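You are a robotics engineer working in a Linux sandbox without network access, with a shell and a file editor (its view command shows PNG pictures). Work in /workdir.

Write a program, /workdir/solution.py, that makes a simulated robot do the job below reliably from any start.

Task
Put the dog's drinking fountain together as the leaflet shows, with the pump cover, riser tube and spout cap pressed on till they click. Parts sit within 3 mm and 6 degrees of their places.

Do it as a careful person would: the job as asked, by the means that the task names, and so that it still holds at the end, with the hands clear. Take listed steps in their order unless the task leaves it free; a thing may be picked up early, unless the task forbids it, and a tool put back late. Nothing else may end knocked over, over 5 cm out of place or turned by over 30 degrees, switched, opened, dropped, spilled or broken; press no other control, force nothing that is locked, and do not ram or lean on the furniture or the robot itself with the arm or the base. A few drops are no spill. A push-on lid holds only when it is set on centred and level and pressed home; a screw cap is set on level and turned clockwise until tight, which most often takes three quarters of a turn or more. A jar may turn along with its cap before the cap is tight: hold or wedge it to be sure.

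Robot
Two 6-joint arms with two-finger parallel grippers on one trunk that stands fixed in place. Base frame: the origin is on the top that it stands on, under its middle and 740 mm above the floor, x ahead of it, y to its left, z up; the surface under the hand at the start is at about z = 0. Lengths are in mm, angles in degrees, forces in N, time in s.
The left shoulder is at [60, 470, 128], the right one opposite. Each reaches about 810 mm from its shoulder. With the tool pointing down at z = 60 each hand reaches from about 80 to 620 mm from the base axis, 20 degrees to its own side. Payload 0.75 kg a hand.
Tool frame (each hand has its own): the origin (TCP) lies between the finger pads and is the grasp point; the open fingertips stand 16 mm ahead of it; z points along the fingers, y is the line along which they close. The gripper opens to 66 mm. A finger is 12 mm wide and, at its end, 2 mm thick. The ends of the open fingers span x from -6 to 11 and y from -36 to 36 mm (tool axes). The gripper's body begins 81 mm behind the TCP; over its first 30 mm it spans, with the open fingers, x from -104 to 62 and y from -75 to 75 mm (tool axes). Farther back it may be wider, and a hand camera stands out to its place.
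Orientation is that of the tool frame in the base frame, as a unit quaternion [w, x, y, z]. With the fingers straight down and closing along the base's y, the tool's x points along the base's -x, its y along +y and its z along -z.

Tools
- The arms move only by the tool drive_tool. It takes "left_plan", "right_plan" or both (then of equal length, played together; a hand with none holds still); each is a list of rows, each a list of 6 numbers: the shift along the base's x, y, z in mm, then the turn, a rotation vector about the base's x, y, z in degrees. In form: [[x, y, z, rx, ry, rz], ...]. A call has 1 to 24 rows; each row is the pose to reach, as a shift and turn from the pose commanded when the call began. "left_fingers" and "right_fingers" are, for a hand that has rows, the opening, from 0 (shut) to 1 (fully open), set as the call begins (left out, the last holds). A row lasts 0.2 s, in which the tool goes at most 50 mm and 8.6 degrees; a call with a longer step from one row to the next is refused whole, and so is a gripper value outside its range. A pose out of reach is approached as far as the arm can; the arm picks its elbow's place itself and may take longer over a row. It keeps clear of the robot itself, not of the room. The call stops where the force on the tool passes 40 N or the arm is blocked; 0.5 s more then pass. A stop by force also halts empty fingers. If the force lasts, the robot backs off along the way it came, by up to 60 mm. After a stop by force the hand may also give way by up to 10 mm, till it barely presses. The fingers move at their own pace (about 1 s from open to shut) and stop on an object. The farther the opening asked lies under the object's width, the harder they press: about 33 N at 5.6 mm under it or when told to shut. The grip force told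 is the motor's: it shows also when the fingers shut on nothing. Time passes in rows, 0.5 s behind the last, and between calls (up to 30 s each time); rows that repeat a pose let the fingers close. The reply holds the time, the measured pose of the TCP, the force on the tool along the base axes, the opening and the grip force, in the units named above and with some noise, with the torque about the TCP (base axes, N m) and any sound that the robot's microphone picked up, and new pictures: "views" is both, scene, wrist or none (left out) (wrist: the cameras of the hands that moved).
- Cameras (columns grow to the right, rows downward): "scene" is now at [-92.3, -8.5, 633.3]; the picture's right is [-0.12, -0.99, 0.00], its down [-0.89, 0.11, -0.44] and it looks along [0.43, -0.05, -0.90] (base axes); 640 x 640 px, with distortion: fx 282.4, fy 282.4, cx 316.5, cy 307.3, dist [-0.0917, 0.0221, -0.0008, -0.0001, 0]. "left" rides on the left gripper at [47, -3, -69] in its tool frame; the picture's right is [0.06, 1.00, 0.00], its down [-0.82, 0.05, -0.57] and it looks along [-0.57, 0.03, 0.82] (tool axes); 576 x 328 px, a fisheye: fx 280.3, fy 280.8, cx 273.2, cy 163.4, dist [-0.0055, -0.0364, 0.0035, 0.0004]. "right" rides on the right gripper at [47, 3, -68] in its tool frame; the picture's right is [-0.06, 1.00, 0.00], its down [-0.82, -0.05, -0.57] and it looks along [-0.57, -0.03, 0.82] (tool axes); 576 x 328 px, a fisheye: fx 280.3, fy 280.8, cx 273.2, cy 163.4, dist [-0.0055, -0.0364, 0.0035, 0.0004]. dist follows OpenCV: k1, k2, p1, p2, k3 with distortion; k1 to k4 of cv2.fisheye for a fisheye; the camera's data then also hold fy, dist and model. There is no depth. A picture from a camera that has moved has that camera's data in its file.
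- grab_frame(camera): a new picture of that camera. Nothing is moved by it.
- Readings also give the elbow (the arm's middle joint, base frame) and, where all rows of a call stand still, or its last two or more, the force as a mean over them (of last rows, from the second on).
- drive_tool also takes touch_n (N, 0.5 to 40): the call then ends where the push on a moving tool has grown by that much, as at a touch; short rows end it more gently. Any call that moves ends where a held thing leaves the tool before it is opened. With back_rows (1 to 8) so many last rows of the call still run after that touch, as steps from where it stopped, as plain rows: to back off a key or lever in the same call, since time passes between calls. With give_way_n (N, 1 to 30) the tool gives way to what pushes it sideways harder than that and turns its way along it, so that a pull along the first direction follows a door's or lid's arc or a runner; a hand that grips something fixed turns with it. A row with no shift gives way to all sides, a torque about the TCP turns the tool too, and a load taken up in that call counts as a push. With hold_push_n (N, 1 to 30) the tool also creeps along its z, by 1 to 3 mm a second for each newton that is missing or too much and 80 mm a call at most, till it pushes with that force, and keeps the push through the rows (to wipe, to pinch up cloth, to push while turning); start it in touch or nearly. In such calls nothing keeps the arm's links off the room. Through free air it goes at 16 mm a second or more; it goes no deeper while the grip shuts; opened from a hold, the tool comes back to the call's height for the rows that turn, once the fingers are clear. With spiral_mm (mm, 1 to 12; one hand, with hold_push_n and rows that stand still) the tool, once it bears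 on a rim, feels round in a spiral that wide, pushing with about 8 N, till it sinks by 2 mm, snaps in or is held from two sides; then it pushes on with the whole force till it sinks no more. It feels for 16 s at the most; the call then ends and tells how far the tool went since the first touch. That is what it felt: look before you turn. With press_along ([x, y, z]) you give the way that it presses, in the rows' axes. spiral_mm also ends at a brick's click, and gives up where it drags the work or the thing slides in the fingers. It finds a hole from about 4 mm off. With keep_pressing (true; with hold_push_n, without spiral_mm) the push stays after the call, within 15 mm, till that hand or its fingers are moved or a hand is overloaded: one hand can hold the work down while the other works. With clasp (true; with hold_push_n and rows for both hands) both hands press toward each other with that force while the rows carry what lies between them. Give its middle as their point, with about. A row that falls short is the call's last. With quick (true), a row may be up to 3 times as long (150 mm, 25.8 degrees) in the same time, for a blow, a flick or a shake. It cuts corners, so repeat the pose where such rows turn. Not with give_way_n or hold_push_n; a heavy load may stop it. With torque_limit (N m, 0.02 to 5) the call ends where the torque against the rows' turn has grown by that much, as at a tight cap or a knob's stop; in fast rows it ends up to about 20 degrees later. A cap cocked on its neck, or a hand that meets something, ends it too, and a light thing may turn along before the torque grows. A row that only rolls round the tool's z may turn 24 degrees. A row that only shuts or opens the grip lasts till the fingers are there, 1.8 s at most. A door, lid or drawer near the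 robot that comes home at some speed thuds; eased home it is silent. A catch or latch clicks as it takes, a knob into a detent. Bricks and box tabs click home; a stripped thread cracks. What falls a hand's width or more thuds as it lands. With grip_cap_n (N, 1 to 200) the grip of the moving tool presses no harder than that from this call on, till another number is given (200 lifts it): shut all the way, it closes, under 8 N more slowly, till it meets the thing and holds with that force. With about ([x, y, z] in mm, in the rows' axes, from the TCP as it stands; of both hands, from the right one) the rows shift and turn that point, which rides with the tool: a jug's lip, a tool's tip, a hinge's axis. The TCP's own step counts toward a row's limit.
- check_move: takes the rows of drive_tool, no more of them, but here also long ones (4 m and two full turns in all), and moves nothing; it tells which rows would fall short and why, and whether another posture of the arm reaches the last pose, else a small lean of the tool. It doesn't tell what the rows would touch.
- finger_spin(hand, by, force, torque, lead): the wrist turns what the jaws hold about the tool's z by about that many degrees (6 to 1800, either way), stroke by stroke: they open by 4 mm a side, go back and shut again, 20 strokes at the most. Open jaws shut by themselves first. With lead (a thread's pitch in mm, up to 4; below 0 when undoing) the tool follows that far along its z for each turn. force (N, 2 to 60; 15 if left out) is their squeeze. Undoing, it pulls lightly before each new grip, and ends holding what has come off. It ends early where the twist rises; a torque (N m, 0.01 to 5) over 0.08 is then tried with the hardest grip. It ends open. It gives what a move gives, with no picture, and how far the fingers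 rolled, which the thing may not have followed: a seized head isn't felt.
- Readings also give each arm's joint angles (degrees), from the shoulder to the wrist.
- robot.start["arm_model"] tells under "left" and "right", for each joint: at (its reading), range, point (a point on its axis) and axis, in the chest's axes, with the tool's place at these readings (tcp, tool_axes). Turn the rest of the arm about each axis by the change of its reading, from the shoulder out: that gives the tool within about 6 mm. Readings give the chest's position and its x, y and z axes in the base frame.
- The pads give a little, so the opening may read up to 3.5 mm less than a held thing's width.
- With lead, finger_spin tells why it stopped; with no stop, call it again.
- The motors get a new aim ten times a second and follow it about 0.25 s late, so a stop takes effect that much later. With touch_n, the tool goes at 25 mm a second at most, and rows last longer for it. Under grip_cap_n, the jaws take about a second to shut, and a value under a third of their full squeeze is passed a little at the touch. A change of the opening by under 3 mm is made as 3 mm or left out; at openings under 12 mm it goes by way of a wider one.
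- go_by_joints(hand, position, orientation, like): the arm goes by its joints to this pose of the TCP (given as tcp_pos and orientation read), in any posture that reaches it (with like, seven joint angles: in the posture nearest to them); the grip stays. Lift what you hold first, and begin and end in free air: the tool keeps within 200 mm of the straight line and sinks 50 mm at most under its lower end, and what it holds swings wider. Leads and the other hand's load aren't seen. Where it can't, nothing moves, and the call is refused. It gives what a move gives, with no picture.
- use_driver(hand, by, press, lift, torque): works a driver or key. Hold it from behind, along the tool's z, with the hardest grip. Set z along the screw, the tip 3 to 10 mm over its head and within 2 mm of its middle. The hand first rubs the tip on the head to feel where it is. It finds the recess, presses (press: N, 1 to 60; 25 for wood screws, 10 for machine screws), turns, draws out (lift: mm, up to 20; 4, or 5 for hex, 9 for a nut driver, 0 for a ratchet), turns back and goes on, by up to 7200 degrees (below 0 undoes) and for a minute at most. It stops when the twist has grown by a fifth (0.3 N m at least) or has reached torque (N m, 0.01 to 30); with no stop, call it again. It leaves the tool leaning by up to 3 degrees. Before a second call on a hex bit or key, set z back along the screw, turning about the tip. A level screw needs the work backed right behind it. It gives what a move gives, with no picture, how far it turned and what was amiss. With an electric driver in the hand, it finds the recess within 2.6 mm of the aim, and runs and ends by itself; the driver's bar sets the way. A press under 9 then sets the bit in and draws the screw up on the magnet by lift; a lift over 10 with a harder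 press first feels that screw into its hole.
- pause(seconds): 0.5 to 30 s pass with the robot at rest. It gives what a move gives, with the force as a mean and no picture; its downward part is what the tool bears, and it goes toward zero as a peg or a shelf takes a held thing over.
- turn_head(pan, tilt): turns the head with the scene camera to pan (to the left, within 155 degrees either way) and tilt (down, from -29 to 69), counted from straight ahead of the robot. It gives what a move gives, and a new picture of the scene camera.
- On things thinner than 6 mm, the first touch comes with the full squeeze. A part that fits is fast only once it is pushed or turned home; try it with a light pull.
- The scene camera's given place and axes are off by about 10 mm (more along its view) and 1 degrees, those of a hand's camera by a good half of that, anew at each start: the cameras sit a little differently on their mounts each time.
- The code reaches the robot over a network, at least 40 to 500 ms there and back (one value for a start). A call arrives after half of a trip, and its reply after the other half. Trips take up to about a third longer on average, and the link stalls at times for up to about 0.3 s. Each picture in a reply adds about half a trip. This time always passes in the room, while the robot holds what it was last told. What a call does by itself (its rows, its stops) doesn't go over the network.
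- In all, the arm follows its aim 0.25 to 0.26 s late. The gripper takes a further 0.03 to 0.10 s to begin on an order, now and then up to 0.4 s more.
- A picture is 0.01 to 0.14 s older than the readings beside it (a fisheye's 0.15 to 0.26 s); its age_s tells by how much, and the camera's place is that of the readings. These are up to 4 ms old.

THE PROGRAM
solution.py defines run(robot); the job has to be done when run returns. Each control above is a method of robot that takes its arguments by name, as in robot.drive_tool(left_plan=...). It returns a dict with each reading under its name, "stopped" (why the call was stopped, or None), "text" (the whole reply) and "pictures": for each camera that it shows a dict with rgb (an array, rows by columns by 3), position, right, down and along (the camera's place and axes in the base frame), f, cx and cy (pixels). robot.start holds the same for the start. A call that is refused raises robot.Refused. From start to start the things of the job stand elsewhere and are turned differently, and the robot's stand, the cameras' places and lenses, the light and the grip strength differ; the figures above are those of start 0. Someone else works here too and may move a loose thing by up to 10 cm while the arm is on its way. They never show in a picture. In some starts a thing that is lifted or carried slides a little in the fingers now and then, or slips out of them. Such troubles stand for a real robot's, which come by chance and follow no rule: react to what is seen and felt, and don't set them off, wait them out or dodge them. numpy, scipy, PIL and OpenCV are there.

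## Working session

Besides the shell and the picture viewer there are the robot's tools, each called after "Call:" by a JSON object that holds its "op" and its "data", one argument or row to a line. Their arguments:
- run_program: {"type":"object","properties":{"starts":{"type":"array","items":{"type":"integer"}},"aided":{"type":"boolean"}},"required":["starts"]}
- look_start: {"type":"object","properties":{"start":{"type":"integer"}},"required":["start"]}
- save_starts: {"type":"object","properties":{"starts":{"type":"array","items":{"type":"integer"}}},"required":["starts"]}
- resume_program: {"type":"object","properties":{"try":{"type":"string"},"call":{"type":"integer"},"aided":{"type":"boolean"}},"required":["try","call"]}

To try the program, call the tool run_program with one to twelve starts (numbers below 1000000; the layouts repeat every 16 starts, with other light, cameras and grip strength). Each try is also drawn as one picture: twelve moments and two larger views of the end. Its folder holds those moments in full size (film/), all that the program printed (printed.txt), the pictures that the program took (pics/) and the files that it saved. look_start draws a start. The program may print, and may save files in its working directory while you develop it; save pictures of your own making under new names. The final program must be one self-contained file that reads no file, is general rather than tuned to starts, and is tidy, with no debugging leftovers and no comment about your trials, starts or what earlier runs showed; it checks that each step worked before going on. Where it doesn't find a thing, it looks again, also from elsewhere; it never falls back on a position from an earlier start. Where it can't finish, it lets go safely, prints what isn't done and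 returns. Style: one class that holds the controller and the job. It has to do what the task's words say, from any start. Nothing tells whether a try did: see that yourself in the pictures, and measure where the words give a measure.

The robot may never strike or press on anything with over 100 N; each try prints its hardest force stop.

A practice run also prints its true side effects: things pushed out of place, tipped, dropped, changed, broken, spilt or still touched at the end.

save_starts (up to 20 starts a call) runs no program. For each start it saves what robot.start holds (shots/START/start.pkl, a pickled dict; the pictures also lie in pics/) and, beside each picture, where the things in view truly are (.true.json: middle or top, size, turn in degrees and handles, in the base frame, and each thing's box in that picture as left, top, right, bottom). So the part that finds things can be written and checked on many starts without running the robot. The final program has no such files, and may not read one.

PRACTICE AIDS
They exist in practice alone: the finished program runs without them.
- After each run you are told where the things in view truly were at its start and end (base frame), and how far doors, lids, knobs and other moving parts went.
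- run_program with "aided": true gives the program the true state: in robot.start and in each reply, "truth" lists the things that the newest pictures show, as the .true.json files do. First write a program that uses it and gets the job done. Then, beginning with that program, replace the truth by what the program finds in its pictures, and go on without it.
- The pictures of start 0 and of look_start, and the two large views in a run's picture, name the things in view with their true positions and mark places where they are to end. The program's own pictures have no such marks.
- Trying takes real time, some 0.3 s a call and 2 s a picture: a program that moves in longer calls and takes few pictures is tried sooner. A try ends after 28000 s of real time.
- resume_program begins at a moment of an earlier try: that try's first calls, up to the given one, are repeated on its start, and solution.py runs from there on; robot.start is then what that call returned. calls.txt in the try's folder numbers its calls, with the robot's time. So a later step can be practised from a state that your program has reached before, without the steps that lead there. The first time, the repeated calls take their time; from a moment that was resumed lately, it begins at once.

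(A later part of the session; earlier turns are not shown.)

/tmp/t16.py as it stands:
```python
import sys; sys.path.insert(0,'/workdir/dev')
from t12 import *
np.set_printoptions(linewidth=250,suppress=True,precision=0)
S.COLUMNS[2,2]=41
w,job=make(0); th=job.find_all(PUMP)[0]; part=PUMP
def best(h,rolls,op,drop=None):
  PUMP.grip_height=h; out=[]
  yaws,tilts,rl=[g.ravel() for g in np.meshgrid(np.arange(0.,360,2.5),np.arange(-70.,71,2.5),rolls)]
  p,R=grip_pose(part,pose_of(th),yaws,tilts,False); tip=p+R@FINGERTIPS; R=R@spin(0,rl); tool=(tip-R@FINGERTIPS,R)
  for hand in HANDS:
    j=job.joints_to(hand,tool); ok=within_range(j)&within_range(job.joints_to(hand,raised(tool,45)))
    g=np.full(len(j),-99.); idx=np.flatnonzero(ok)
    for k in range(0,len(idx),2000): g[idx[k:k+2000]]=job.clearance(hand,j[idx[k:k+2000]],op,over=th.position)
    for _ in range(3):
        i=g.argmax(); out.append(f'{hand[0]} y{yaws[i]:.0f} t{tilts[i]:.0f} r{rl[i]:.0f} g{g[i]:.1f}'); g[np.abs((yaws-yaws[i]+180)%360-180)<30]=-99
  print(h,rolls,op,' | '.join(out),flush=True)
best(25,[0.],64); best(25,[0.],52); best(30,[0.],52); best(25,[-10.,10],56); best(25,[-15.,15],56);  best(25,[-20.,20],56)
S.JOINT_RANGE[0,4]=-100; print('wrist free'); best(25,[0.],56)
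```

```bash
cd /workdir && cat src/e_motion.py
```

```text
    # ---- moving

    def joints_to(self, hand, pose):
        """The joint readings at which the fingers truly have this pose."""
        joints = wanted = joints_for(hand, pose)
        for _ in range(5):
            joints = joints + wanted - joints_for(hand, true_tool_pose(hand, joints, self.errors[hand]))
        return joints

    def drive(self, hand, commands, **options):
        """Command joint angles, row by row.  Tell whether all rows were played."""
        path = [self.command[hand]]
        for joints in commands:
            start, end = tool_pose(hand, path[-1]), tool_pose(hand, joints)
            length = max(np.linalg.norm(end[0] - start[0]) / 44,
                         np.linalg.norm(turn_between(start[1], end[1])) / 7.2)
            path += list(np.linspace(path[-1], joints, int(length) + 2)[1:])
        for first in range(1, len(path), 18):
            start = tool_pose(hand, self.command[hand])
            positions, rotations = tool_pose(hand, np.array(path[first:first + 18]))
            rows = np.c_[positions - start[0], turn_between(start[1], rotations)]
            reply = self.take(self.robot.drive_tool(**{hand + "_plan": rows.tolist()}, **options))
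            stopped = reply["stopped"] or any("out of reach" in key for key in reply)
            self.command[hand] = self.joints(hand) if stopped else path[first:first + 18][-1]
            if self.load[hand] and self.opening(hand) < 4:
                self.lose(hand)
            if stopped:
                return False
        return True

    def lose(self, hand):
        """Note where the held part has left the fingers."""
        name, self.lost = self.load[hand].part.name, self.load_pose(hand)
        self.load[hand] = None
        raise Mishap(f"the {name} slipped out of the fingers")

    def load_pose(self, hand):
        return compose(self.tool(hand), self.load[hand].pose)

    def lead(self, hand):
        """How far each joint's command is ahead of it, as far as friction can explain that."""
        return np.clip(self.command[hand] - self.joints(hand), -PLAY, PLAY)

    def follow(self, hand, path):
        """Go along joint readings in free air, each command ahead by what friction takes."""
        before, lead, commands = self.joints(hand), self.lead(hand), []
        for joints in path:
            way = np.sign(joints - before) * (np.abs(joints - before) > 0.08 * PLAY + 0.02)
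            lead = np.where(way != 0, way * np.maximum(way * lead, 0.6 * PLAY), lead)
            commands.append(joints + lead)
            before = joints
        done = self.drive(hand, commands + commands[-1:])
        self.command[hand] = self.joints(hand) + self.lead(hand)
        return done

    def shares(self, start, end, pace):
        """How far along a move each row lies, eased at both ends."""
        length = max(np.linalg.norm(end[0] - start[0]) / pace,
                     np.linalg.norm(turn_between(start[1], end[1])) * 6 / pace)
        even = np.linspace(0, 1, int(1.3 * length) + 2)[1:]
        return 0.4 * even + 0.6 * (1 - np.cos(np.pi * even)) / 2

    def line(self, hand, pose, pace=30.0):
        """Move the fingers straight to a pose, by at most pace a row."""
        start = self.tool(hand)
        shares = self.shares(start, pose, pace)[:, None]
        poses = (start[0] + shares * (pose[0] - start[0]),
                 turn(shares * turn_between(start[1], pose[1])) @ start[1])
        return self.follow(hand, self.joints_to(hand, poses))

    def swing(self, hand, pose):
        """Move to a pose with all joints turning evenly."""
        start, end = self.joints(hand), self.joints_to(hand, pose)
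        pace = 40.0 if self.load[hand] is None else 28.0
        count = int(1.3 * max(np.abs(end - start).max() * 6,
                              np.linalg.norm(pose[0] - self.tool(hand)[0]) * 1.1) / pace) + 2
        even = np.linspace(0, 1, count)[1:, None]
        return self.follow(hand, start + (0.4 * even + 0.3 * (1 - np.cos(np.pi * even))) * (end - start))

    def miss(self, hand, pose, point):
        """How far a point that rides with the tool lies from where a pose puts it."""
        return compose(self.tool(hand), upright(point))[0] - compose(pose, upright(point))[0]

    def slopes(self, hand, point):
        """How a point that rides with the tool shifts, and the tool turns, with each joint (6 x 6)."""
        nudged = self.joints(hand) + 0.01 * np.vstack([np.zeros(6), np.eye(6)])
        places, rotations = compose(true_tool_pose(hand, nudged, self.errors[hand]), upright(point))
        return 100 * np.c_[places[1:] - places[0], turn_between(rotations[0], rotations[1:])].T

    def steer(self, hand, point, shift, turning=(0, 0, 0)):
        """The change of command for a small shift; while the shoulder sticks, the others stand in."""
        slopes, others = self.slopes(hand, point), [0, 2, 3, 4, 5]
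        change = np.linalg.solve(slopes, np.r_[shift, turning])
        if abs(self.lead(hand)[1] + change[1]) < 0.9 * PLAY[1]:
            slopes[3:] *= 0.5
            change[others] += np.linalg.lstsq(slopes[:, others], slopes[:, 1] * change[1], rcond=None)[0]
        return change

    def nudge(self, hand, pose, point, drop, slack=0.0):
        """Take one step down, steering back what a point is off sideways by more than slack."""
        miss = self.miss(hand, pose, point)
        shift = np.r_[-unit(miss[:2]) * np.clip(0.8 * (aside(miss) - slack), 0, 3), -drop]
        turning = 0.25 * turn_between(self.tool(hand)[1], pose[1])
        done = self.drive(hand, [self.command[hand] + self.steer(hand, point, shift, turning)])
        self.note("step", hand, self.miss(hand, pose, point), self.push(hand), drop)
        return done

    def descend(self, hand, pose, point, height, slack=0.0):
        """Creep down until a point that rides with the tool is this high above a pose.

        Every step goes down, so that friction keeps each joint on one side of its play.
        Tell whether it got there.
        """
        lowest, stalled = np.inf, 0.0
        while (above := self.miss(hand, pose, point)[2]) > height + 0.8:
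            if above < lowest - 1:
                lowest, stalled = above, 0.0
            drop = np.clip(0.65 * (above - height), 1.5, 5.0)
            if self.push(hand) > 15 or stalled > (4 if self.push(hand) > 7.5 else 14):
                return False
            if not self.nudge(hand, pose, point, drop, slack):
                return False
            stalled += drop
        return True

    def wiggle(self, hand, point):
        """Circle a little, keeping the push, so that a part slides off a chamfer."""
        circle = spin(2, np.arange(0, 450, 45))[:, :, 0] * 2.5
        self.drive(hand, [self.command[hand] + self.steer(hand, point, shift) for shift in circle]
                   + [self.command[hand]])

    def press(self, hand, point, clicks):
        """Push a point that rides with the tool straight down, ever harder, until so many have clicked."""
        joints, start, slopes = self.joints(hand), self.tool(hand), self.slopes(hand, point)
        force, back = 8.0, np.zeros(6)
        while self.clicks < clicks and force < 45:
            done = self.drive(hand, [joints - force * np.degrees(slopes[2]) / 1000 / STIFFNESS + back] * 2)
            miss = self.miss(hand, start, point)
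            self.note("press", force, miss, turn_between(start[1], self.tool(hand)[1]))
            if not done or miss[2] < -4.5:
                break
            back -= np.linalg.solve(slopes, np.r_[1.5 * miss[:2], np.zeros(4)])
            force += 4 if self.push(hand) < 28 else 2
        self.relax(hand)

    def relax(self, hand):
        """Stop pushing on whatever the hand has met."""
        self.drive(hand, [self.joints(hand)] * 2)

    def set_fingers(self, hand, opening):
        opening = min(opening, 66.0)
        rows = 2 + int(min(abs(opening - self.opening(hand)), 60) / 20)
        self.drive(hand, [self.command[hand]] * rows, **{hand + "_fingers": opening / 66})

    def look(self, hand):
        self.drive(hand, [self.command[hand]], views="wrist")
        return self.shot(hand, self.reply)

    def overview(self, pan=0.0, tilt=57.0):
        return self.shot("scene", self.take(self.robot.turn_head(pan=pan, tilt=tilt)))

    # ---- planning

    def clearance(self, hand, joints, opening, load=None, over=None):
        """The least gap between arm and surroundings at each of these joint readings (n, 6).

        Things that stand under the place `over` are left out, except for the basin's wall:
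        the whole hand has to be on the fingers' side of it, or above it.
        """
        position, rotation = true_tool_pose(hand, joints, self.errors[hand])
        body = body_points()
        points = np.vstack([body, finger_points(opening)])
        if load is not None:
            rim = spin(2, np.arange(0, 360, 20))[:, :, 0] * load.part.radius
            rim = np.vstack([rim, rim / 2, rim + (0 if load.part.wide else load.part.height) * UP])
            points = np.vstack([points, rim @ load.pose[1].T + load.pose[0]])
        read, read_axes = tool_pose(hand, joints)
        from_pole = aside(read[:, None] + points @ read_axes.swapaxes(1, 2)).min(1)
        points = position[:, None] + points @ rotation.swapaxes(1, 2)
        wrist = position - HAND * rotation[..., 2]
        elbow = SHOULDER[hand] + UPPER_ARM * (
            spin(2, joints[:, 0]) @ spin(1, joints[:, 1] + ELBOW_KINK - 90))[..., 0]
        forearm = wrist[:, None] + (elbow - wrist)[:, None] * np.linspace(0.15, 1, 6)[:, None]
        bulk = np.r_[np.zeros(points.shape[1]), np.full(6, 42.0)]
        points = np.concatenate([points, forearm], 1)
        rings = [(x, y, -1e3, radius + 5, top) for x, y, radius, top in COLUMNS]
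        for thing in self.things:
            x, y, radius, top = extent(thing)
            if thing.part is BASIN:
                within = 1e3 * self.in_basin(position)[:, None]
                rings += [(x, y, within - 1e3 + 99, radius + within, top), (x, y, within - 1e3 + 88, radius, 75)]
            elif over is None or np.hypot(x - over[0], y - over[1]) > radius:
                rings.append((x, y, -1e3, radius, top))
        gap = np.full(points.shape[:2], np.inf) if self.leaflet is None else self.leaflet_distance(points) - 8
        gap[:, :len(body)] = np.minimum(gap, points[..., 2])[:, :len(body)]
        for x, y, inner, outer, top in rings:
            radius = np.hypot(points[..., 0] - x, points[..., 1] - y)
            beside, above = np.maximum(radius - outer, inner - radius), points[..., 2] - top
            gap = np.minimum(gap, np.where((beside > 0) & (above > 0), np.hypot(beside, above),
                                           np.maximum(beside, above)))
        return np.minimum((gap - bulk).min(1), np.maximum(2 * (from_pole - POLE_ROOM), -2))

    def route(self, hand, goal):
        """The safest low way from above the hand to above a goal: its least gap and its corners."""
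        start, load = self.tool(hand), self.load[hand]

        def stand_off(pose):
            """Next to the head's pole, the hand has to come and go straight."""
            return [(pose[0] + 60 * unit(pose[0] * [1, 1, 0]), pose[1])] if aside(pose[0]) < 125 else []

        def judge(first, last, *via):
            corners = [first, *stand_off(first), *via, *stand_off(last), last]
            joints = np.array([self.joints_to(hand, pose) for pose in corners])
            path = np.linspace(joints[:-1], joints[1:], 28, axis=1)
            gaps = self.clearance(hand, path.reshape(-1, 6), self.opening(hand), load).reshape(-1, 28)
            risk = (np.maximum(SAFE_GAP + 4 - gaps, 0) ** 2).mean(1)
            length = np.abs(np.diff(joints, axis=0)).max(1)
            return SimpleNamespace(corners=corners, gap=gaps.min() - min(gaps[0, 0], 0),
                                   risk=risk @ (length + 5) / 60)

        lowest = BASIN.height + 20 + (16 if load is None else max(load.pose[0][2], 16))
        best = None
        for height in np.arange(lowest, 300, 18):
            way = judge(*[self.highest(hand, pose, height) for pose in (start, goal)])
            best = way if best is None or way.risk < 0.9 * best.risk else best
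            if best.risk < 1:
                return best
        first, last = [self.highest(hand, pose, 230) for pose in (start, goal)]
        ends = [self.joints_to(hand, pose) for pose in (first, last)]
        between = ends[0] + self.random.random((80, 1)) * (ends[1] - ends[0])
        positions, rotations = true_tool_pose(hand, between, self.errors[hand])
        positions[:, :2] += self.random.normal(0, 100, (80, 2))
        positions[:, 2] = self.random.uniform(140, 290, 80)
        rotations = spin(2, self.random.normal(0, 25, 80)) @ rotations
        usable = within_range(self.joints_to(hand, (positions, rotations)))
        for via in zip(positions[usable], rotations[usable]):
            way = judge(first, last, via)
            best = way if way.risk < 0.7 * best.risk - 3 else best
        return best

    def highest(self, hand, pose, height):
        """The pose raised to this height, or as far towards it as the arm reaches."""
        lifts = np.linspace(0, max(height - pose[0][2], 0), 24)
        poses = pose[0] + np.outer(lifts, UP), np.tile(pose[1], (24, 1, 1))
        reached = np.logical_and.accumulate(within_range(self.joints_to(hand, poses)))
        return raised(pose, lifts[max(reached.sum() - 1, 0)])

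    def go_over(self, hand, pose):
        """Go up, across and down to a pose."""
        now = self.tool(hand)
        if aside(pose[0] - now[0]) < 12 and np.linalg.norm(turn_between(pose[1], now[1])) < 12:
            done = self.line(hand, raised(now, pose[0][2] + 8 - now[0][2]), 15) and self.line(hand, pose, 10)
        else:
            way = self.route(hand, pose)
            self.note("route", way)
            if way.gap < -3:
                raise Mishap(f"the {hand} hand has no clear way")
            done = way.corners[0][0][2] < now[0][2] + 3 or self.line(hand, way.corners[0])
            for corner in way.corners[1:]:
                done = done and self.swing(hand, corner)
            done = done and self.line(hand, pose)
        if not done:
            raise Mishap(f"the {hand} hand was stopped on its way")

    def back_off(self, hand):
        """Stop pushing and lift the hand, edging away from the head's pole if that is in the way."""
        self.relax(hand)
        for _ in range(3):
            if self.line(hand, self.highest(hand, self.tool(hand), 200), 20):
                return
            position, rotation = self.tool(hand)
            self.line(hand, (position + 5 * unit(position * [1, 1, 0]) + 3 * UP, rotation))

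    def park(self, *hands):
        for hand in hands:
            if not self.parked[hand]:
                self.go_over(hand, station(hand, *PARKING))
                self.parked[hand] = True

    def travel(self, hand, pose):
        """Take a hand to a pose, with the other one out of its way."""
        self.park(HANDS[hand == "left"])
        self.parked[hand] = False
        self.go_over(hand, pose)

    def awkwardness(self, hand, pose, yaws, tilts, gap):
        """The cost of tool poses: little room, a twisted wrist, or a way that was blocked before."""
        twist = (yaws - heading_of(pose[0].mean(0) - SHOULDER[hand]) + 180) % 360 - 180
        cost = np.maximum(SAFE_GAP - gap, 0) ** 2 / 25 + (twist / 70) ** 2 + np.abs(tilts) / 12
        for position, rotation in self.blocked:
            angle = np.linalg.norm(turn_between(rotation, pose[1]), axis=1)
            cost += 10 * np.exp(-(angle / 30) ** 2) * (np.linalg.norm(pose[0] - position, axis=1) < 50)
        return np.where(gap > 0, cost, np.inf)

    def viewpoints(self, hand, place, distance):
        """Tool poses from which a hand's camera sees a place, each with its cost and line of sight."""
        yaws, tilts = [grid.ravel() for grid in np.meshgrid(np.arange(0.0, 360, 15), (-15.0, 0, 15, 30))]
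        rotations = facing(yaws, tilts)
        eyes = place - distance * rotations @ SIGHT
        pose = eyes - rotations @ self.mount[hand][0], rotations
        joints, basin = self.joints_to(hand, pose), self.find_all(BASIN)[0].position
        gap = self.clearance(hand, joints, 66.0) - 12
        gap[~within_range(joints) | hidden(BASIN.profile, eyes - basin, place - basin)] = 0
        cost = self.awkwardness(hand, pose, yaws, tilts, gap) + self.random.random(len(gap))
        return [SimpleNamespace(hand=hand, cost=cost[i], pose=(pose[0][i], rotations[i]),
                                line=place - eyes[i]) for i in np.flatnonzero(np.isfinite(cost))]

    def look_at(self, place, distance, hands=HANDS, count=1):
        """Take pictures of a place with one hand's camera, each from another side."""
        views, shots = [view for hand in hands for view in self.viewpoints(hand, place, distance)], []
        while views and len(shots) < count:
            best = min(views, key=lambda view: view.cost)
            views = [view for view in views
                     if view.hand == best.hand and angle_between(view.line, best.line) > 22]
            if self.opening(best.hand) < 60:
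                self.set_fingers(best.hand, 66)
            self.travel(best.hand, best.pose)
            shots.append(self.look(best.hand))
        return shots

    def stances(self, part, pose, turning, lift, most_tilt=90, roll=0.0):
        """The best way to hold a part with this pose, for each hand and angle to the part's axis.

        Fingers that are rolled sideways tip the part along as they close.
        """
        pitch, found = 5 * round(lean(pose) / 5), {}
        if 25 < pitch < 155:
            yaws, pitches = heading_of(pose[1][:, 2]) + np.array([0, 180]), np.array([pitch, -pitch])
        else:
            yaws, pitches = np.arange(0.0, 360, 5), 180 * round(pitch / 180)
        tilts = TILTS[np.abs(TILTS) <= most_tilt]
        yaws, pitches, tilts = [grid.ravel() for grid in np.broadcast_arrays(yaws, pitches, tilts[:, None])]
        tool = grip_pose(part, pose, yaws, tilts, turning, roll)
        for hand in HANDS:
            joints, gap = self.joints_to(hand, tool), np.zeros(len(yaws))
            usable = within_range(joints) & within_range(self.joints_to(hand, raised(tool, lift)))
            if usable.any():
                gap[usable] = self.clearance(hand, joints[usable], min(part.width + 24, 66),
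                                             over=pose[0] + part.waist * pose[1][:, 2])
            cost = self.awkwardness(hand, tool, yaws, tilts, gap) + abs(roll) / 3
            for i in np.argsort(cost)[:np.isfinite(cost).sum()]:
                found.setdefault((hand, (pitches[i] + tilts[i]) % 360),
                                 SimpleNamespace(cost=cost[i], yaw=yaws[i], tilt=tilts[i], roll=roll,
                                                 pose=pose, hand=hand, turning=turning))
        return found

    def free_spots(self, part, origin):
        """Places on the table to put a part down at, well apart and the handiest first."""
        places = TABLE[::4, ::4].reshape(-1, 2)
        room = np.hypot(part.radius, part.height / 2)
        places = places[self.standing_room(places, room + 14) & (np.abs(places[:, 1]) < 480) & (places[:, 0] > 30)]
        roomy = sum(self.standing_room(places, room + margin) for margin in (25, 40, 55, 70))
        places = np.insert(places, 2, 0, axis=1)
        far = np.array([np.linalg.norm(places - SHOULDER[hand], axis=1) for hand in HANDS])
        nearest = np.argmin([np.linalg.norm(origin - SHOULDER[hand]) for hand in HANDS])
        rank = (np.maximum(far[[nearest, 1]] - 470, 0).sum(0) / 15 - 1.5 * roomy
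                + np.maximum(260 - far.min(0), 0) / 15 + aside(places - origin) / 150)
        spots = []
        while len(spots) < 8 and np.isfinite(rank).any():
            spots.append(places[rank.argmin()])
            rank[aside(places - spots[-1]) < 45] = np.inf
        return spots

    def seat_stances(self, step):
        return self.stances(step.part, upright(self.seat_of(step)), False, entry_height(step), step.tilt)

    def relay(self, step, picks, origin, turning):
        """The best carry to a spot on the table, counting what is then left to do from there."""
        part, ends, plans = step.part, self.seat_stances(step), []
        for spot in self.free_spots(part, origin):
            stand = self.stances(part, upright(spot), turning, lift_off(part))
            onward = min(carry(stand, ends).cost, 60)
            plans.append(carry(picks, stand, onward))
            if turning:
                for heading in range(0, 360, 30):
                    lying = self.stances(part, resting(part, spot, 90, heading), True, lift_off(part))
                    plans.append(carry(picks, lying, onward + carry(lying, stand, 3 * RELAY_COST).cost))
                inverted = self.stances(part, resting(part, spot, 180, 0), True, lift_off(part))
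                plans.append(carry(picks, inverted, onward + 100))
        return min(plans + [carry({}, {})], key=lambda plan: plan.cost)

    def plan(self, thing, step):
        """How to bring a thing on: to its seat, or first to a handier spot or pose on the table."""
        part, turning = thing.part, lean(pose_of(thing)) > 25
        picks = self.stances(part, pose_of(thing), turning, lift_off(part))
        best = carry({} if turning else picks, self.seat_stances(step))
        best.relay = False
        if best.cost > RELAY_COST:
            for roll in (-15.0, 15.0) if part.grip_height > 20 else ():
                rolled = self.stances(part, pose_of(thing), turning, lift_off(part), roll=roll)
                picks.update({grip: stance for grip, stance in rolled.items()
                              if grip not in picks or stance.cost < picks[grip].cost})
            self.forget(thing)
            other = self.relay(step, picks, thing.position, turning)
            self.things.append(thing)
            if other.cost + RELAY_COST < best.cost:
                best, other.relay = other, True
        if not np.isfinite(best.cost):
            self.give_up_on(thing, "cannot be reached")
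        return best
```

```bash
cd /workdir && cat src/f_job.py
```

```text
    # ---- looking for things

    def survey(self):
        """Take pictures of the whole table with both hands and the head."""
        shots = []
        for hand in HANDS:
            for numbers in SURVEY + [PARKING]:
                if self.things:
                    self.travel(hand, station(hand, *numbers))
                else:
                    self.swing(hand, station(hand, *numbers))
                if numbers is not PARKING:
                    shots.append(self.look(hand))
            self.parked[hand] = True
        return shots + [self.overview()]

    def map_table(self):
        shots = [self.shot(hand, self.robot.start) for hand in HANDS]
        for _ in range(2):
            shots += self.survey()
            self.build_map(shots)
            if self.find_all(BASIN):
                return
        raise Mishap("the basin is nowhere to be seen")

    def look_from_above(self):
        self.park(*HANDS)
        return [self.overview(pan, 60.0) for pan in (25.0, -25.0)]

    def inspect(self, step, place, reach):
        """Look closely for a step's part near a place, resting in any way, or at its seat."""
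        part, seat = step.part, self.seat_of(step)
        place = np.r_[place[:2], self.ground(place)]
        shots = self.look_at(place + 15 * UP, 180 + part.radius * part.wide, count=2)
        if not shots:
            return None
        poses = self.likely_rests(shots, part, place, reach)
        poses = poses[:10] + [pose for pose in poses[10:] if lean(pose) % 180 < 1]
        if aside(seat - place) < reach:
            poses += [upright(seat + share * step.depth * UP) for share in (0, 0.5, 1)]
        thing = self.identify(shots, part, poses)
        # The riser's ends look alike, so it is taken to point the way it did before.
        if thing and part is RISER and thing.rotation[:, 2] @ (self.lost[1][:, 2] if self.lost else UP) < 0:
            thing.position, thing.rotation = reversed_pose(part, pose_of(thing))
        self.note("inspect", part, place, thing)
        self.recent += shots
        return thing

    def search(self, step):
        """Look for a step's part in ever more places, beginning where it was lost."""
        basin, tried, self.recent = self.find_all(BASIN)[0].position, [], []
        if self.lost is not None:
            yield self.inspect(step, self.lost[0], 50)
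            if aside(self.lost[0] - basin) < BASIN.radius + 40:
                yield self.inspect(step, basin, 84)
        for look_round in (self.look_from_above, self.survey):
            self.recent += look_round()
            for place, _ in self.candidates(self.recent, step.part, 3):
                if all(aside(place - other) > 20 for other in tried):
                    tried.append(place)
                    yield self.inspect(step, place, 50)
        yield self.inspect(step, basin, 84)

    def find(self, step):
        """The loose part for a step: the one that came on the map last, unless one is lost."""
        loose = [thing for thing in self.find_all(step.part) if not thing.seated]
        if loose and self.lost is None:
            return loose[-1]
        thing = next(filter(None, self.search(step)), None)
        if thing is None:
            raise Mishap(f"the {step.part.name} is nowhere to be seen")
        self.lost = None
        return thing

    def give_up_on(self, thing, trouble):
        """Take a thing off the map, to be looked for anew."""
        self.forget(thing)
        self.lost = pose_of(thing)
        raise Mishap(f"the {thing.part.name} {trouble}")

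    def check_fountain(self, shot):
        """Refine the fountain's place by a picture; it must be there if the picture should show it."""
        found = [self.observe(shot, thing) for thing in self.wide_parts() if self.shows(shot, thing)]
        if found and not any(found):
            raise Mishap("the basin is not where it was")

    def trace_fountain(self):
        """Where the head sees the basin, by its rim and its blue wall."""
        self.park(*HANDS)
        shot, basin, shifts = self.overview(), self.find_all(BASIN)[0], level_shifts(150, 2.5)
        eye = self.eye(shot)
        wall = spin(2, np.arange(0, 360, 10))[:, :, 0] * 102.5 + 52 * UP
        wall = basin.position + wall[~hidden(RIM.profile, wall, eye[0] - basin.position)]
        blue = sample(shot.colours["blue"], project(shot.lens, (wall + shifts[:, None] - eye[0]) @ eye[1]))
        merit = outline_merit(shot, RIM, relative(eye, pose_of(basin)), [], shifts @ eye[1], 2.5)
        merit *= 1 + blue.mean(1) / 255
        self.note("trace", shifts[merit.argmax()], merit.max(), merit[aside(shifts) < 10].max())
        return basin.position + shifts[merit.argmax()]

    def view_fountain(self):
        """Measure the fountain from above with an empty hand.  Give the picture, if it shows the fountain."""
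        hands, top = [hand for hand in HANDS if not self.load[hand]], self.wide_parts()[-1]
        for shot in self.look_at(top.position * [1, 1, 0] + 90 * UP, 220, hands):
            found = [seen for reach in (5.0, 12.0, 20.0) if (seen := self.sight(shot, top, reach, 1.0))]
            best = max(found, key=lambda seen: seen.fit.support, default=None)
            if best and aside(best.level[0] - top.position) > 4:
                self.move(top, best.level[0])
            if sum(self.observe(shot, thing) for thing in self.wide_parts()):
                return shot
        return None

    def locate_fountain(self):
        """A hand's picture of the fountain, which is followed with the head if it has been moved."""
        basin = self.find_all(BASIN)[0]
        known, shot = basin.position, self.view_fountain()
        if shot is None:
            self.move(basin, self.trace_fountain())
            shot = self.view_fountain()
        if shot is None:
            self.move(basin, known)
            raise Mishap("the basin is nowhere to be seen")
        return shot

    def seat_of(self, step):
        if step.part is FILTER:
            return (self.find_all(TRAY)[0].position + self.pocket) * [1, 1, 0] + step.seat * UP
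        return self.find_all(BASIN)[0].position + step.seat * UP

    # ---- handling a part

    def measure_load(self, hand, shot):
        """Measure how the held part sits in the fingers: as it was gripped, unless it has slid."""
        load, mount = self.load[hand], self.mount[hand]
        screens, axes = self.screens(shot, load), np.eye(5)
        axes[:3, :3] = mount[1]
        firm, loose = [axes.T @ np.diag(np.array(spread) ** -2.0) @ axes
                       for spread in ([0.6, 0.3, 1.0, 0.5, 0.7], [2.5, 0.5, 5.0, 1.0, 5.0])]
        for reach in (4.0, 12.0, 24.0):
            fit = fit_outline(shot, load.part, relative(mount, load.pose), screens, reach, loose, reach > 5)
            if fit and fit.support > 0.45 - 0.12 * load.part.rough:
                break
        else:
            self.note("load unseen", fit and (fit.support, fit.colour))
            if load.part.squeeze and not (fit and fit.colour > 0.3):
                self.lose(hand)
            return
        gripped = relative(mount, load.gripped)
        miss, weight = pose_change(gripped, fit.pose) + fit.offset, fit.root.T @ fit.root
        for trust in (firm, loose):
            change = np.linalg.solve(weight + trust, weight @ miss)
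            if change @ trust @ miss < 20:
                break
        load.pose = compose(mount, changed(gripped, change))
        self.note("load", fit, change @ trust @ miss, trust is loose, relative(load.gripped, load.pose))

    def has_slid(self, hand):
        """Whether the held part has slid too far in the fingers to be carried on like that."""
        load = self.load[hand]
        shift, turned = relative(load.gripped, load.pose)
        return (np.linalg.norm(shift + (turned[:, 2] - UP) * load.part.grip_height) > 7
                or self.opening(hand) < load.part.width - 6)

    def confirm(self, hand, thing):
        """Look at a thing under the hand; take it off the map if it isn't there any more."""
        shot = self.look(hand)
        if self.shows(shot, thing) and not self.observe(shot, thing):
            self.give_up_on(thing, "is not where it was")

    def pick(self, thing, stance):
        hand, part = stance.hand, thing.part

        def grip():
            yaw = stance.yaw
            if 25 < lean(stance.pose) < 155:
                yaw += heading_of(thing.rotation[:, 2]) - heading_of(stance.pose[1][:, 2])
            return grip_pose(part, pose_of(thing), yaw, stance.tilt, stance.turning, stance.roll)

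        self.set_fingers(hand, part.width + 24)
        self.travel(hand, raised(grip(), lift_off(part)))
        self.confirm(hand, thing)
        self.line(hand, raised(grip(), max(lift_off(part) - 18, 24)), 12)
        self.descend(hand, grip(), FINGERTIPS, 10, 0.5)
        self.confirm(hand, thing)
        self.descend(hand, grip(), FINGERTIPS, -1.0 if stance.turning else 0.5, 0.5)
        if self.miss(hand, grip(), FINGERTIPS)[2] > 4:
            self.blocked.append(self.tool(hand))
            raise Mishap(f"the hand does not get down to the {part.name}")
        self.set_fingers(hand, part.squeeze)
        self.forget(thing)
        position, rotation = relative(self.tool(hand), pose_of(thing))
        self.note("grip", position - relative(grip(), pose_of(thing))[0], self.opening(hand))
        if abs(self.opening(hand) - part.width + 1.5) > 5:
            self.set_fingers(hand, part.width + 24)
            self.give_up_on(thing, "is not between the fingers")
        pose = position * [1, 0, 1], spin(1, np.degrees(np.arctan2(rotation[0, 2], rotation[2, 2])))
        self.load[hand] = SimpleNamespace(part=part, pose=pose, gripped=pose)
        low = self.tool(hand)
        self.line(hand, raised(low, 25), 10)
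        self.measure_load(hand, self.look(hand))
        if self.has_slid(hand):
            sunk = thing.position[2] - compose(low, self.load[hand].pose)[0][2]
            self.descend(hand, raised(low, sunk), FINGERTIPS, -1.0, 2.0)
            self.lost = self.release(hand)
            raise Mishap(f"the {part.name} has slid in the fingers")

    def holding_pose(self, stance, pose):
        """The tool pose that gives the held part this pose."""
        position, rotation = self.load[stance.hand].pose
        tool = facing(stance.yaw, stance.tilt)
        axis, wanted = tool @ rotation[:, 2], pose[1][:, 2]
        tool = turn(unit(np.cross(axis, wanted)) * angle_between(axis, wanted)) @ tool
        return pose[0] - tool @ position, tool

    def release(self, hand):
        """Stop pushing, open the fingers and lift the hand clear.  Tell in what pose the part was let go."""
        self.relax(hand)
        part, pose = self.load[hand].part, self.load_pose(hand)
        self.load[hand] = None
        self.set_fingers(hand, part.width + 14)
        self.line(hand, raised(self.tool(hand), lift_off(part)), 15)
        return pose

    def put_down(self, stance):
        """Set the held part on the table.  One that doesn't stand upright may roll: it is looked for anew."""
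        hand, load = stance.hand, self.load[stance.hand]
        self.travel(hand, raised(self.holding_pose(stance, stance.pose), 25))
        self.measure_load(hand, self.look(hand))
        self.descend(hand, self.holding_pose(stance, stance.pose), load.pose[0], -1.0, 2.0)
        pose = self.release(hand)
        if lean(stance.pose) < 1:
            self.things.append(new_thing(load.part, upright(pose[0] * [1, 1, 0])))
            self.confirm(hand, self.things[-1])
        else:
            self.lost = pose

    def slide_in(self, hand, step, pose):
        """Lower the held part into its place.  Tell how far above its seat it stays."""
        foot = self.load[hand].pose[0]
        self.line(hand, raised(pose, step.depth + 18), 10)
        self.note("begin", hand, step)
        self.descend(hand, pose, foot, step.depth + 3)
        for _ in range(4):
            miss = self.miss(hand, pose, foot)
            if aside(miss) < 0.6 or miss[2] < step.depth:
                break
            self.nudge(hand, pose, foot, 0.5)
        self.note("aimed", hand, step)
        self.descend(hand, pose, foot, step.stop, 0.3)
        for _ in range(2):
            if self.miss(hand, pose, foot)[2] > min(step.guided - 0.5, step.stop + 5.5) and self.push(hand) > 7:
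                self.note("down", hand, step)
                self.wiggle(hand, foot)
                self.descend(hand, pose, foot, step.stop, 1.0)
        self.note("down", hand, step)
        return self.miss(hand, pose, foot)[2]

    def insert(self, step, stance):
        """Bring the held part into its place and let go; one that clicks is pressed first."""
        hand, load = stance.hand, self.load[stance.hand]

        def hover(height):
            self.travel(hand, raised(self.holding_pose(stance, upright(self.seat_of(step))), height))
            shot = self.look(hand)
            self.measure_load(hand, shot)
            self.check_fountain(shot)
            if self.has_slid(hand) or lean(relative(load.gripped, load.pose)) > 10:
                raise Mishap(f"the {load.part.name} has slid in the fingers")

        if entry_height(step) > step.depth + 40:
            hover(entry_height(step) + 4)
        for offset in ((0, 0, 0), (-1.5, 0, 0), (1.5, 0, 0), (0, 1.5, 0), (0, -1.5, 0)):
            hover(step.depth + 30)
            place = self.seat_of(step) + spin(2, stance.yaw) @ offset
            if self.slide_in(hand, step, self.holding_pose(stance, upright(place))) < step.guided:
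                break
        else:
            self.blocked.append(self.tool(hand))
            raise Mishap(f"the {load.part.name} does not go in")
        if step.clicks:
            self.press(hand, load.pose[0], self.clicks_due(step))
        self.note("rests", hand, step)
        self.release(hand)

    def clicks_due(self, step):
        """How many push fits are home once this step is done."""
        return sum(other.clicks for other in STEPS[:self.done]) + step.clicks

    def touch_top(self, step, stance):
        """Push on the top of a part in its place with the fingertips.  Tell how high it stands."""
        hand, (opening, height) = stance.hand, step.pad
        rotation, tips = facing(stance.yaw, stance.tilt), FINGERTIPS + [0, 0, 3]
        height += 4.7 * abs(np.sin(np.radians(stance.tilt)))
        pose = self.seat_of(step) + height * UP - rotation @ tips, rotation
        self.travel(hand, raised(pose, max(step.depth - step.stop, 16) + 12))
        self.set_fingers(hand, opening)
        self.descend(hand, pose, tips, 0, 0.5)
        above = self.miss(hand, pose, tips)[2]
        self.note("tips", self.miss(hand, pose, tips), self.push(hand))
        if above < min(step.guided, 6) and step.clicks:
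            self.press(hand, tips, self.clicks_due(step))
        self.line(hand, raised(pose, max(step.depth - step.stop, 16) + 12), 15)
        self.set_fingers(hand, 66)
        return above

    def looks_seated(self, hand, step, thing):
        """Whether the hand's camera shows a thing near its seat at all, and whether exactly in it."""
        shot = self.look(hand)
        self.check_fountain(shot)
        thing.position, thing.rotation = upright(self.seat_of(step))
        seen = self.sight(shot, thing, 5.0, 2.0, least_colour=0)
        colour = colour_share(shot, step.part, relative(self.eye(shot), pose_of(thing)),
                              self.screens(shot, thing))
        self.note("placed", thing, seen, colour)
        exact = (seen and aside(seen.level[0] - thing.position) < 3 and lean(seen.pose) < 3
                 and abs(seen.pose[0][2] - thing.position[2]) < 2)
        return bool(seen) or (colour > 0.4 and not step.part.wide), bool(exact)

    def settle(self, step, stance, thing):
        """Push a thing that was let go at its seat home, if need be.  Tell whether it is home."""
        there, exact = self.looks_seated(stance.hand, step, thing)
        if not step.clicks:
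            return exact or (self.touch_top(step, stance) < 3 and self.looks_seated(stance.hand, step, thing)[0])
        for _ in range(2):
            if there and self.clicks < self.clicks_due(step):
                self.touch_top(step, stance)
        return self.clicks >= self.clicks_due(step)

    # ---- the job

    def fit_part(self, step):
        """Bring a step's part on by one carry.  Tell whether it is in its place now."""
        thing = self.find(step)
        if step.part is FILTER and not self.in_basin(thing.position):
            if not self.find_pocket(self.locate_fountain()):
                raise Mishap("no free pocket is to be seen in the tray")
        offset = np.linalg.norm(thing.position - self.seat_of(step))
        if offset < 4 and lean(pose_of(thing)) < 6 and not self.misplaced:
            stance = min(self.seat_stances(step).values(), key=lambda stance: stance.cost)
            self.travel(stance.hand, raised(grip_pose(step.part, stance.pose, stance.yaw, stance.tilt),
                                            lift_off(step.part)))
        else:
            plan = self.plan(thing, step)
            self.note("plan", step.part.name, plan)
            self.pick(thing, plan.pick)
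            if plan.relay:
                self.put_down(plan.put)
                return False
            self.insert(step, stance := plan.put)
            self.things.append(thing := new_thing(step.part, upright(self.seat_of(step))))
        again, self.misplaced = self.misplaced, not self.settle(step, stance, thing)
        if self.misplaced:
            # A riser that fails to click twice running is taken to stand on its head.
            if again and step.part is RISER:
                thing.position, thing.rotation = reversed_pose(RISER, pose_of(thing))
            self.give_up_on(thing, "does not click" if step.clicks else "does not sit in its place")
        thing.seated, thing.expected = True, thing.position
        return True

    def empty_hands(self):
        """Put down on the table whatever is held."""
        for hand in HANDS:
            if load := self.load[hand]:
                self.measure_load(hand, self.look(hand))
                axis = load.pose[1][:, 2]
                angle = 5 * round(np.degrees(np.arctan2(-axis[0], -axis[2])) / 5) % 360
                held = {(hand, angle): SimpleNamespace(cost=0.0)}
                plan = self.relay(STEPS[self.done], held, self.tool(hand)[0], 30 < angle < 330)
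                if not np.isfinite(plan.cost):
                    raise Mishap(f"there is no room to put the {load.part.name} down")
                self.put_down(plan.put)

    def recover(self):
        """After a mishap: back off, find the fountain again, and empty the hands."""
        for hand in HANDS:
            if self.load[hand]:
                self.measure_load(hand, self.look(hand))
            if not self.parked[hand]:
                self.back_off(hand)
        self.locate_fountain()
        self.empty_hands()

    def do_step(self, step):
        troubled = False
        for _ in range(ATTEMPTS):
            try:
                if troubled:
                    self.recover()
                troubled = False
                if self.fit_part(step):
                    return
            except (Mishap, self.robot.Refused, np.linalg.LinAlgError) as mishap:
                print(f"Trouble with the {step.part.name}: {mishap}.")
                self.note("MISHAP", mishap)
                troubled = True
        raise Mishap(f"the {step.part.name} could not be fitted")

    def withdraw(self):
        """Let go of whatever is held, as low as can be, and take the hands away."""
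        try:
            self.empty_hands()
        except (Mishap, self.robot.Refused):
            for hand in HANDS:
                if self.load[hand]:
                    self.descend(hand, raised(self.tool(hand), -self.tool(hand)[0][2]), FINGERTIPS, 0)
                    self.release(hand)
        self.park(*HANDS)

    def run(self):
        try:
            if not self.things:
                self.map_table()
            for step in STEPS[self.done:]:
                self.note("state")
                self.do_step(step)
                self.done += 1
        except (Mishap, self.robot.Refused) as mishap:
            print(f"Giving up: {mishap}.")
        try:
            self.withdraw()
        except (Mishap, self.robot.Refused) as mishap:
            print(f"The hands are not clear: {mishap}.")
        left = [step.part.name for step in STEPS[self.done:]]
        print(f"Not fitted: {', '.join(left)}." if left else "The fountain is put together.")


def run(robot):
    FountainJob(robot).run()
```

```bash
cd /workdir && cat src/z_dev.py dev/t16.py dev/ed.py
```

```text
# ======================================================================= development only
import pickle, traceback, time as _time, os as _os
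np.set_printoptions(suppress=True, precision=1, linewidth=220)
_LOG = open("mylog.txt", "a")
_CALLS, _STEPS, _PAIRS, _RESUME = [], [], [], None
_PARTS = {p.name: p for p in (BASIN, PUMP, IMPELLER, COVER, FOAM, RISER, TRAY, FILTER, LID, CAP)}
_TRUE = dict(zip(_PARTS, ('fountain basin', 'fountain pump', 'pump impeller', 'pump cover', 'foam sleeve', 'riser tube', 'filter tray', 'carbon filter', 'steel lid', 'spout cap')))
_NOW, _WALL = {}, []


class _P(pickle.Pickler):
    def persistent_id(s, o): return o.name if isinstance(o, SimpleNamespace) and hasattr(o, "profile") else None


class _U(pickle.Unpickler):
    def persistent_load(s, n): return _PARTS[n]


def _say(*a):
    print(f"[{len(_CALLS)}]", *[round(float(x), 2) if isinstance(x, (float, np.floating)) else x for x in a], file=_LOG, flush=True)


class _Recorder:
    def __init__(s, robot):
        s._r, s.start, s.Refused = robot, robot.start, robot.Refused

    def __getattr__(s, name):
        def call(**kw):
            t0 = _time.time(); r = getattr(s._r, name)(**kw); _WALL.append(_time.time() - t0)
            _CALLS.append((name, kw, r))
            odd = {k: str(v)[:110] for k, v in r.items() if not k.startswith(("left_", "right_", "chest", "head ", "left joints", "right joints", "stops so")) and k not in ("text", "time_s", "truth", "pictures") and v}
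            if odd: _say("  !!", name, odd)
            for n in {t["name"] for t in r.get("truth") or []}:
                _NOW[n] = [np.r_[t["centre"][:2], t["foot_top_z"][0], t["tilt"]] for t in r["truth"] if t["name"] == n]
            return r
        return call


def _truth(job, part, near):
    """Truth and estimate, both from the basin's axis."""
    if _TRUE[part.name] not in _NOW or "fountain basin" not in _NOW: return np.full(4, np.nan)
    mine = near - job.find_all(BASIN)[0].position
    return min((t - np.r_[_NOW["fountain basin"][0][:2], 0, 0] for t in _NOW[_TRUE[part.name]]), key=lambda t: np.linalg.norm(t[:3] - mine))


def _pose_text(job, part, pose):
    mid = pose[0] + pose[1][:, 2] * part.height / 2
    t = _truth(job, part, mid); b = job.find_all(BASIN)[0].position
    return (part.name, "mid", mid, "lean", lean(pose), "head", heading_of(pose[1][:, 2]), "true", t + np.r_[b, 0])


def _note(self, tag, *a):
    if tag == "state":
        n = len(_CALLS) + (_RESUME[1] if _RESUME else 0)
        _P(open(f"state_{n}.pkl", "wb")).dump({k: v for k, v in self.__dict__.items() if k not in ("robot", "recent")}); _say("state", n, STEPS[self.done].part.name if self.done < 10 else ""); return
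    if tag == "step":
        _STEPS.append((len(_CALLS), *a)); load = self.load[a[0]]
        if load:
            pose = self.load_pose(a[0]); mid = compose(pose, upright(UP * load.part.height / 2))[0]; mid[2] = pose[0][2]
            _PAIRS.append(_truth(self, load.part, mid)[:3] - (mid - self.find_all(BASIN)[0].position))
        return
    if tag == "begin": _PAIRS.clear(); return
    if tag in ("aimed", "down", "rests"):
        hand, step = a; seat = self.seat_of(step); p = self.load_pose(hand)[0]; t = _truth(self, step.part, p); t[:3] -= seat - self.find_all(BASIN)[0].position
        a = (p - seat, "true", t, "Fz", self.push(hand)) + (("true-est", np.mean(_PAIRS, 0)) if tag == "aimed" and _PAIRS else ())
    if tag == "placed":
        thing, seen, colour = a; t = _truth(self, thing.part, thing.position); t[:3] -= thing.position - self.find_all(BASIN)[0].position
        a = (thing.part.name, *((seen.pose[0] - thing.position, "lean", lean(seen.pose), "sup", seen.fit.support) if seen else ("UNSEEN",)), "col", colour, "true", t)
    if tag == "observe":
        thing, seen, shot = a
        _STEPS.append((len(_CALLS), "observe", thing.part.name, thing.seated, seen and (seen.fit.support, seen.fit.length, seen.pose[0] - thing.position, seen.fit.colour)))
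        if seen and np.linalg.norm(seen.pose[0] - thing.position) < 3.5: return
        a = (thing.part.name, *((seen.fit.support, seen.pose[0] - thing.position) if seen else ("UNSEEN",)))
    if tag == "load" and a[1] < 6 and not a[2]: return
    if tag == "load": a = ("sup", a[0].support, "chi", a[1], "SLID" if a[2] else "", a[3][0], np.degrees(a[3][1][:2, 2]))
    if tag == "plan":
        p = a[1]; a = (a[0], p.pick.hand, "tilts", p.pick.tilt, p.put.tilt, "yaws", round(p.pick.yaw), round(p.put.yaw), "roll", p.pick.roll, "cost", p.cost, f"relay {p.put.pose[0]} lean {lean(p.put.pose):.0f}" if p.relay else "")
    if tag == "route":
        if a[0].gap > 14 and len(a[0].corners) == 2: return
        a = ("gap", a[0].gap, "corners", len(a[0].corners), [c[0] for c in a[0].corners])
    if tag == "guess":
        _STEPS.append((len(_CALLS), "guess", a[0], a[1], [(s.fit.support, s.fit.colour, s.fit.length) for s in a[2]])); return
    if tag == "inspect":
        g = sorted([(round(s[2], 1), round(lean(s[3])), round(heading_of(s[3][1][:, 2]))) for s in _STEPS if s[0] == len(_CALLS) and s[1] == "guess"], reverse=True)[:5]
        a = (a[1], *(_pose_text(self, a[0], pose_of(a[2])) if a[2] else (a[0].name, "NONE", "true", _truth(self, a[0], a[1]) + np.r_[self.find_all(BASIN)[0].position, 0])), str(g).replace("np.float64", ""))
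    if tag == "press": a += tuple(self.readings[h + "_force"] for h in HANDS if not self.parked[h])
    _say(tag, *a)


FountainJob.note = _note


def _MAIN(job):
    job.run()


def run(robot):
    rec = _Recorder(robot); t0 = _time.process_time()
    if _RESUME:
        job = FountainJob.__new__(FountainJob); job.__dict__.update(_U(open(f"/workdir/runs/{_RESUME[0]}/state_{_RESUME[1]}.pkl", "rb")).load()); job.robot, job.recent = rec, []
    else:
        job = FountainJob(rec)
    try:
        _MAIN(job)
    except Exception:
        traceback.print_exc(file=_LOG); print(traceback.format_exc()[-300:])
    _say("cpu", _time.process_time() - t0, "time", job.readings["time_s"])
    pickle.dump((dict(robot.start), _CALLS), open("log.pkl", "wb")); pickle.dump(_STEPS, open("steps.pkl", "wb")); pickle.dump(_WALL, open("wall.pkl", "wb"))
"""Replay inspections of real runs."""
import sys,time; sys.path.insert(0,'/workdir/dev')
from st import *
CASES=[('016_start52',IMPELLER,'impeller',[(126,131),(136,141),(193,198),(206,211)]),
       ('016_start50',COVER,'pump cover',[(349,354),(359,364),(464,469),(477,482)]),
       ('016_start51',RISER,'riser',[(487,492),(497,502),(607,612)]),
       ('016_start50',PUMP,'fountain pump',[(57,62)])]
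def setup(run,part,L,pair):
    job=state(run,max(n for n in states(run) if n<=pair[0])); job.lost=None
    job.things=[t for t in job.things if t.part is not part]; shots=[]
    for n in pair:
        k=min((m for m in range(n-4,n+3) if set(L[1][m-1][2].get('pictures') or {})-{'scene'}),key=lambda m:abs(m-n))
        r=at(job,L,k); shots.append(job.shot([c for c in r['pictures']][0],r))
    return job,shots
if __name__=='__main__':
  for run,part,name,pairs in CASES:
    L=log(run)
    for pair in pairs:
        job,shots=setup(run,part,L,pair); t=true(L,pair[1],name)[0]; b=job.find_all(BASIN)[0].position; tb=true(L,pair[1],'basin')[0]; mid=np.r_[t[:2]-tb[:2]+b[:2],0]
        t0=time.time(); poses=job.likely_rests(shots,part,b*[1,1,0]+[0,0,5.7],84); print(run,pair,'true',mid[:2],t[2:4],round(time.time()-t0,1))
        if part is RISER: poses=[upright(b+65*UP)]
        shown=0
        for i,p in enumerate(poses):
            m=p[0]+p[1][:,2]*part.height/2; near=aside(m-mid)<9
            if i<2 or (near and shown<3):
                shown+=near; th=new_thing(part,p); out=[]
                for s in shots:
                    eye=job.eye(s); spread=np.diag([25.]*3+[(1. if lean(p)%180<1 else 36.)]*2)
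                    f=fit_outline(s,part,relative(eye,p),job.screens(s),5.,np.linalg.inv(spread),lean(p)%180>1); out.append(f and (round(float(f.support),2),round(float(f.colour),2),f.length))
                print('   ',i,'*' if near else ' ',m.round(),round(lean(p)),round(heading_of(p[1][:,2])),out)
def sub(f,a,b):
    f='/workdir/src/'+f; s=open(f).read(); assert s.count(a)==1,(f,s.count(a),a); open(f,'w').write(s.replace(a,b))
def between(f,a,b,new):
    f='/workdir/src/'+f; s=open(f).read(); i=s.index(a); j=s.index(b,i+1) if b else len(s); open(f,'w').write(s[:i]+new+s[j:])
```

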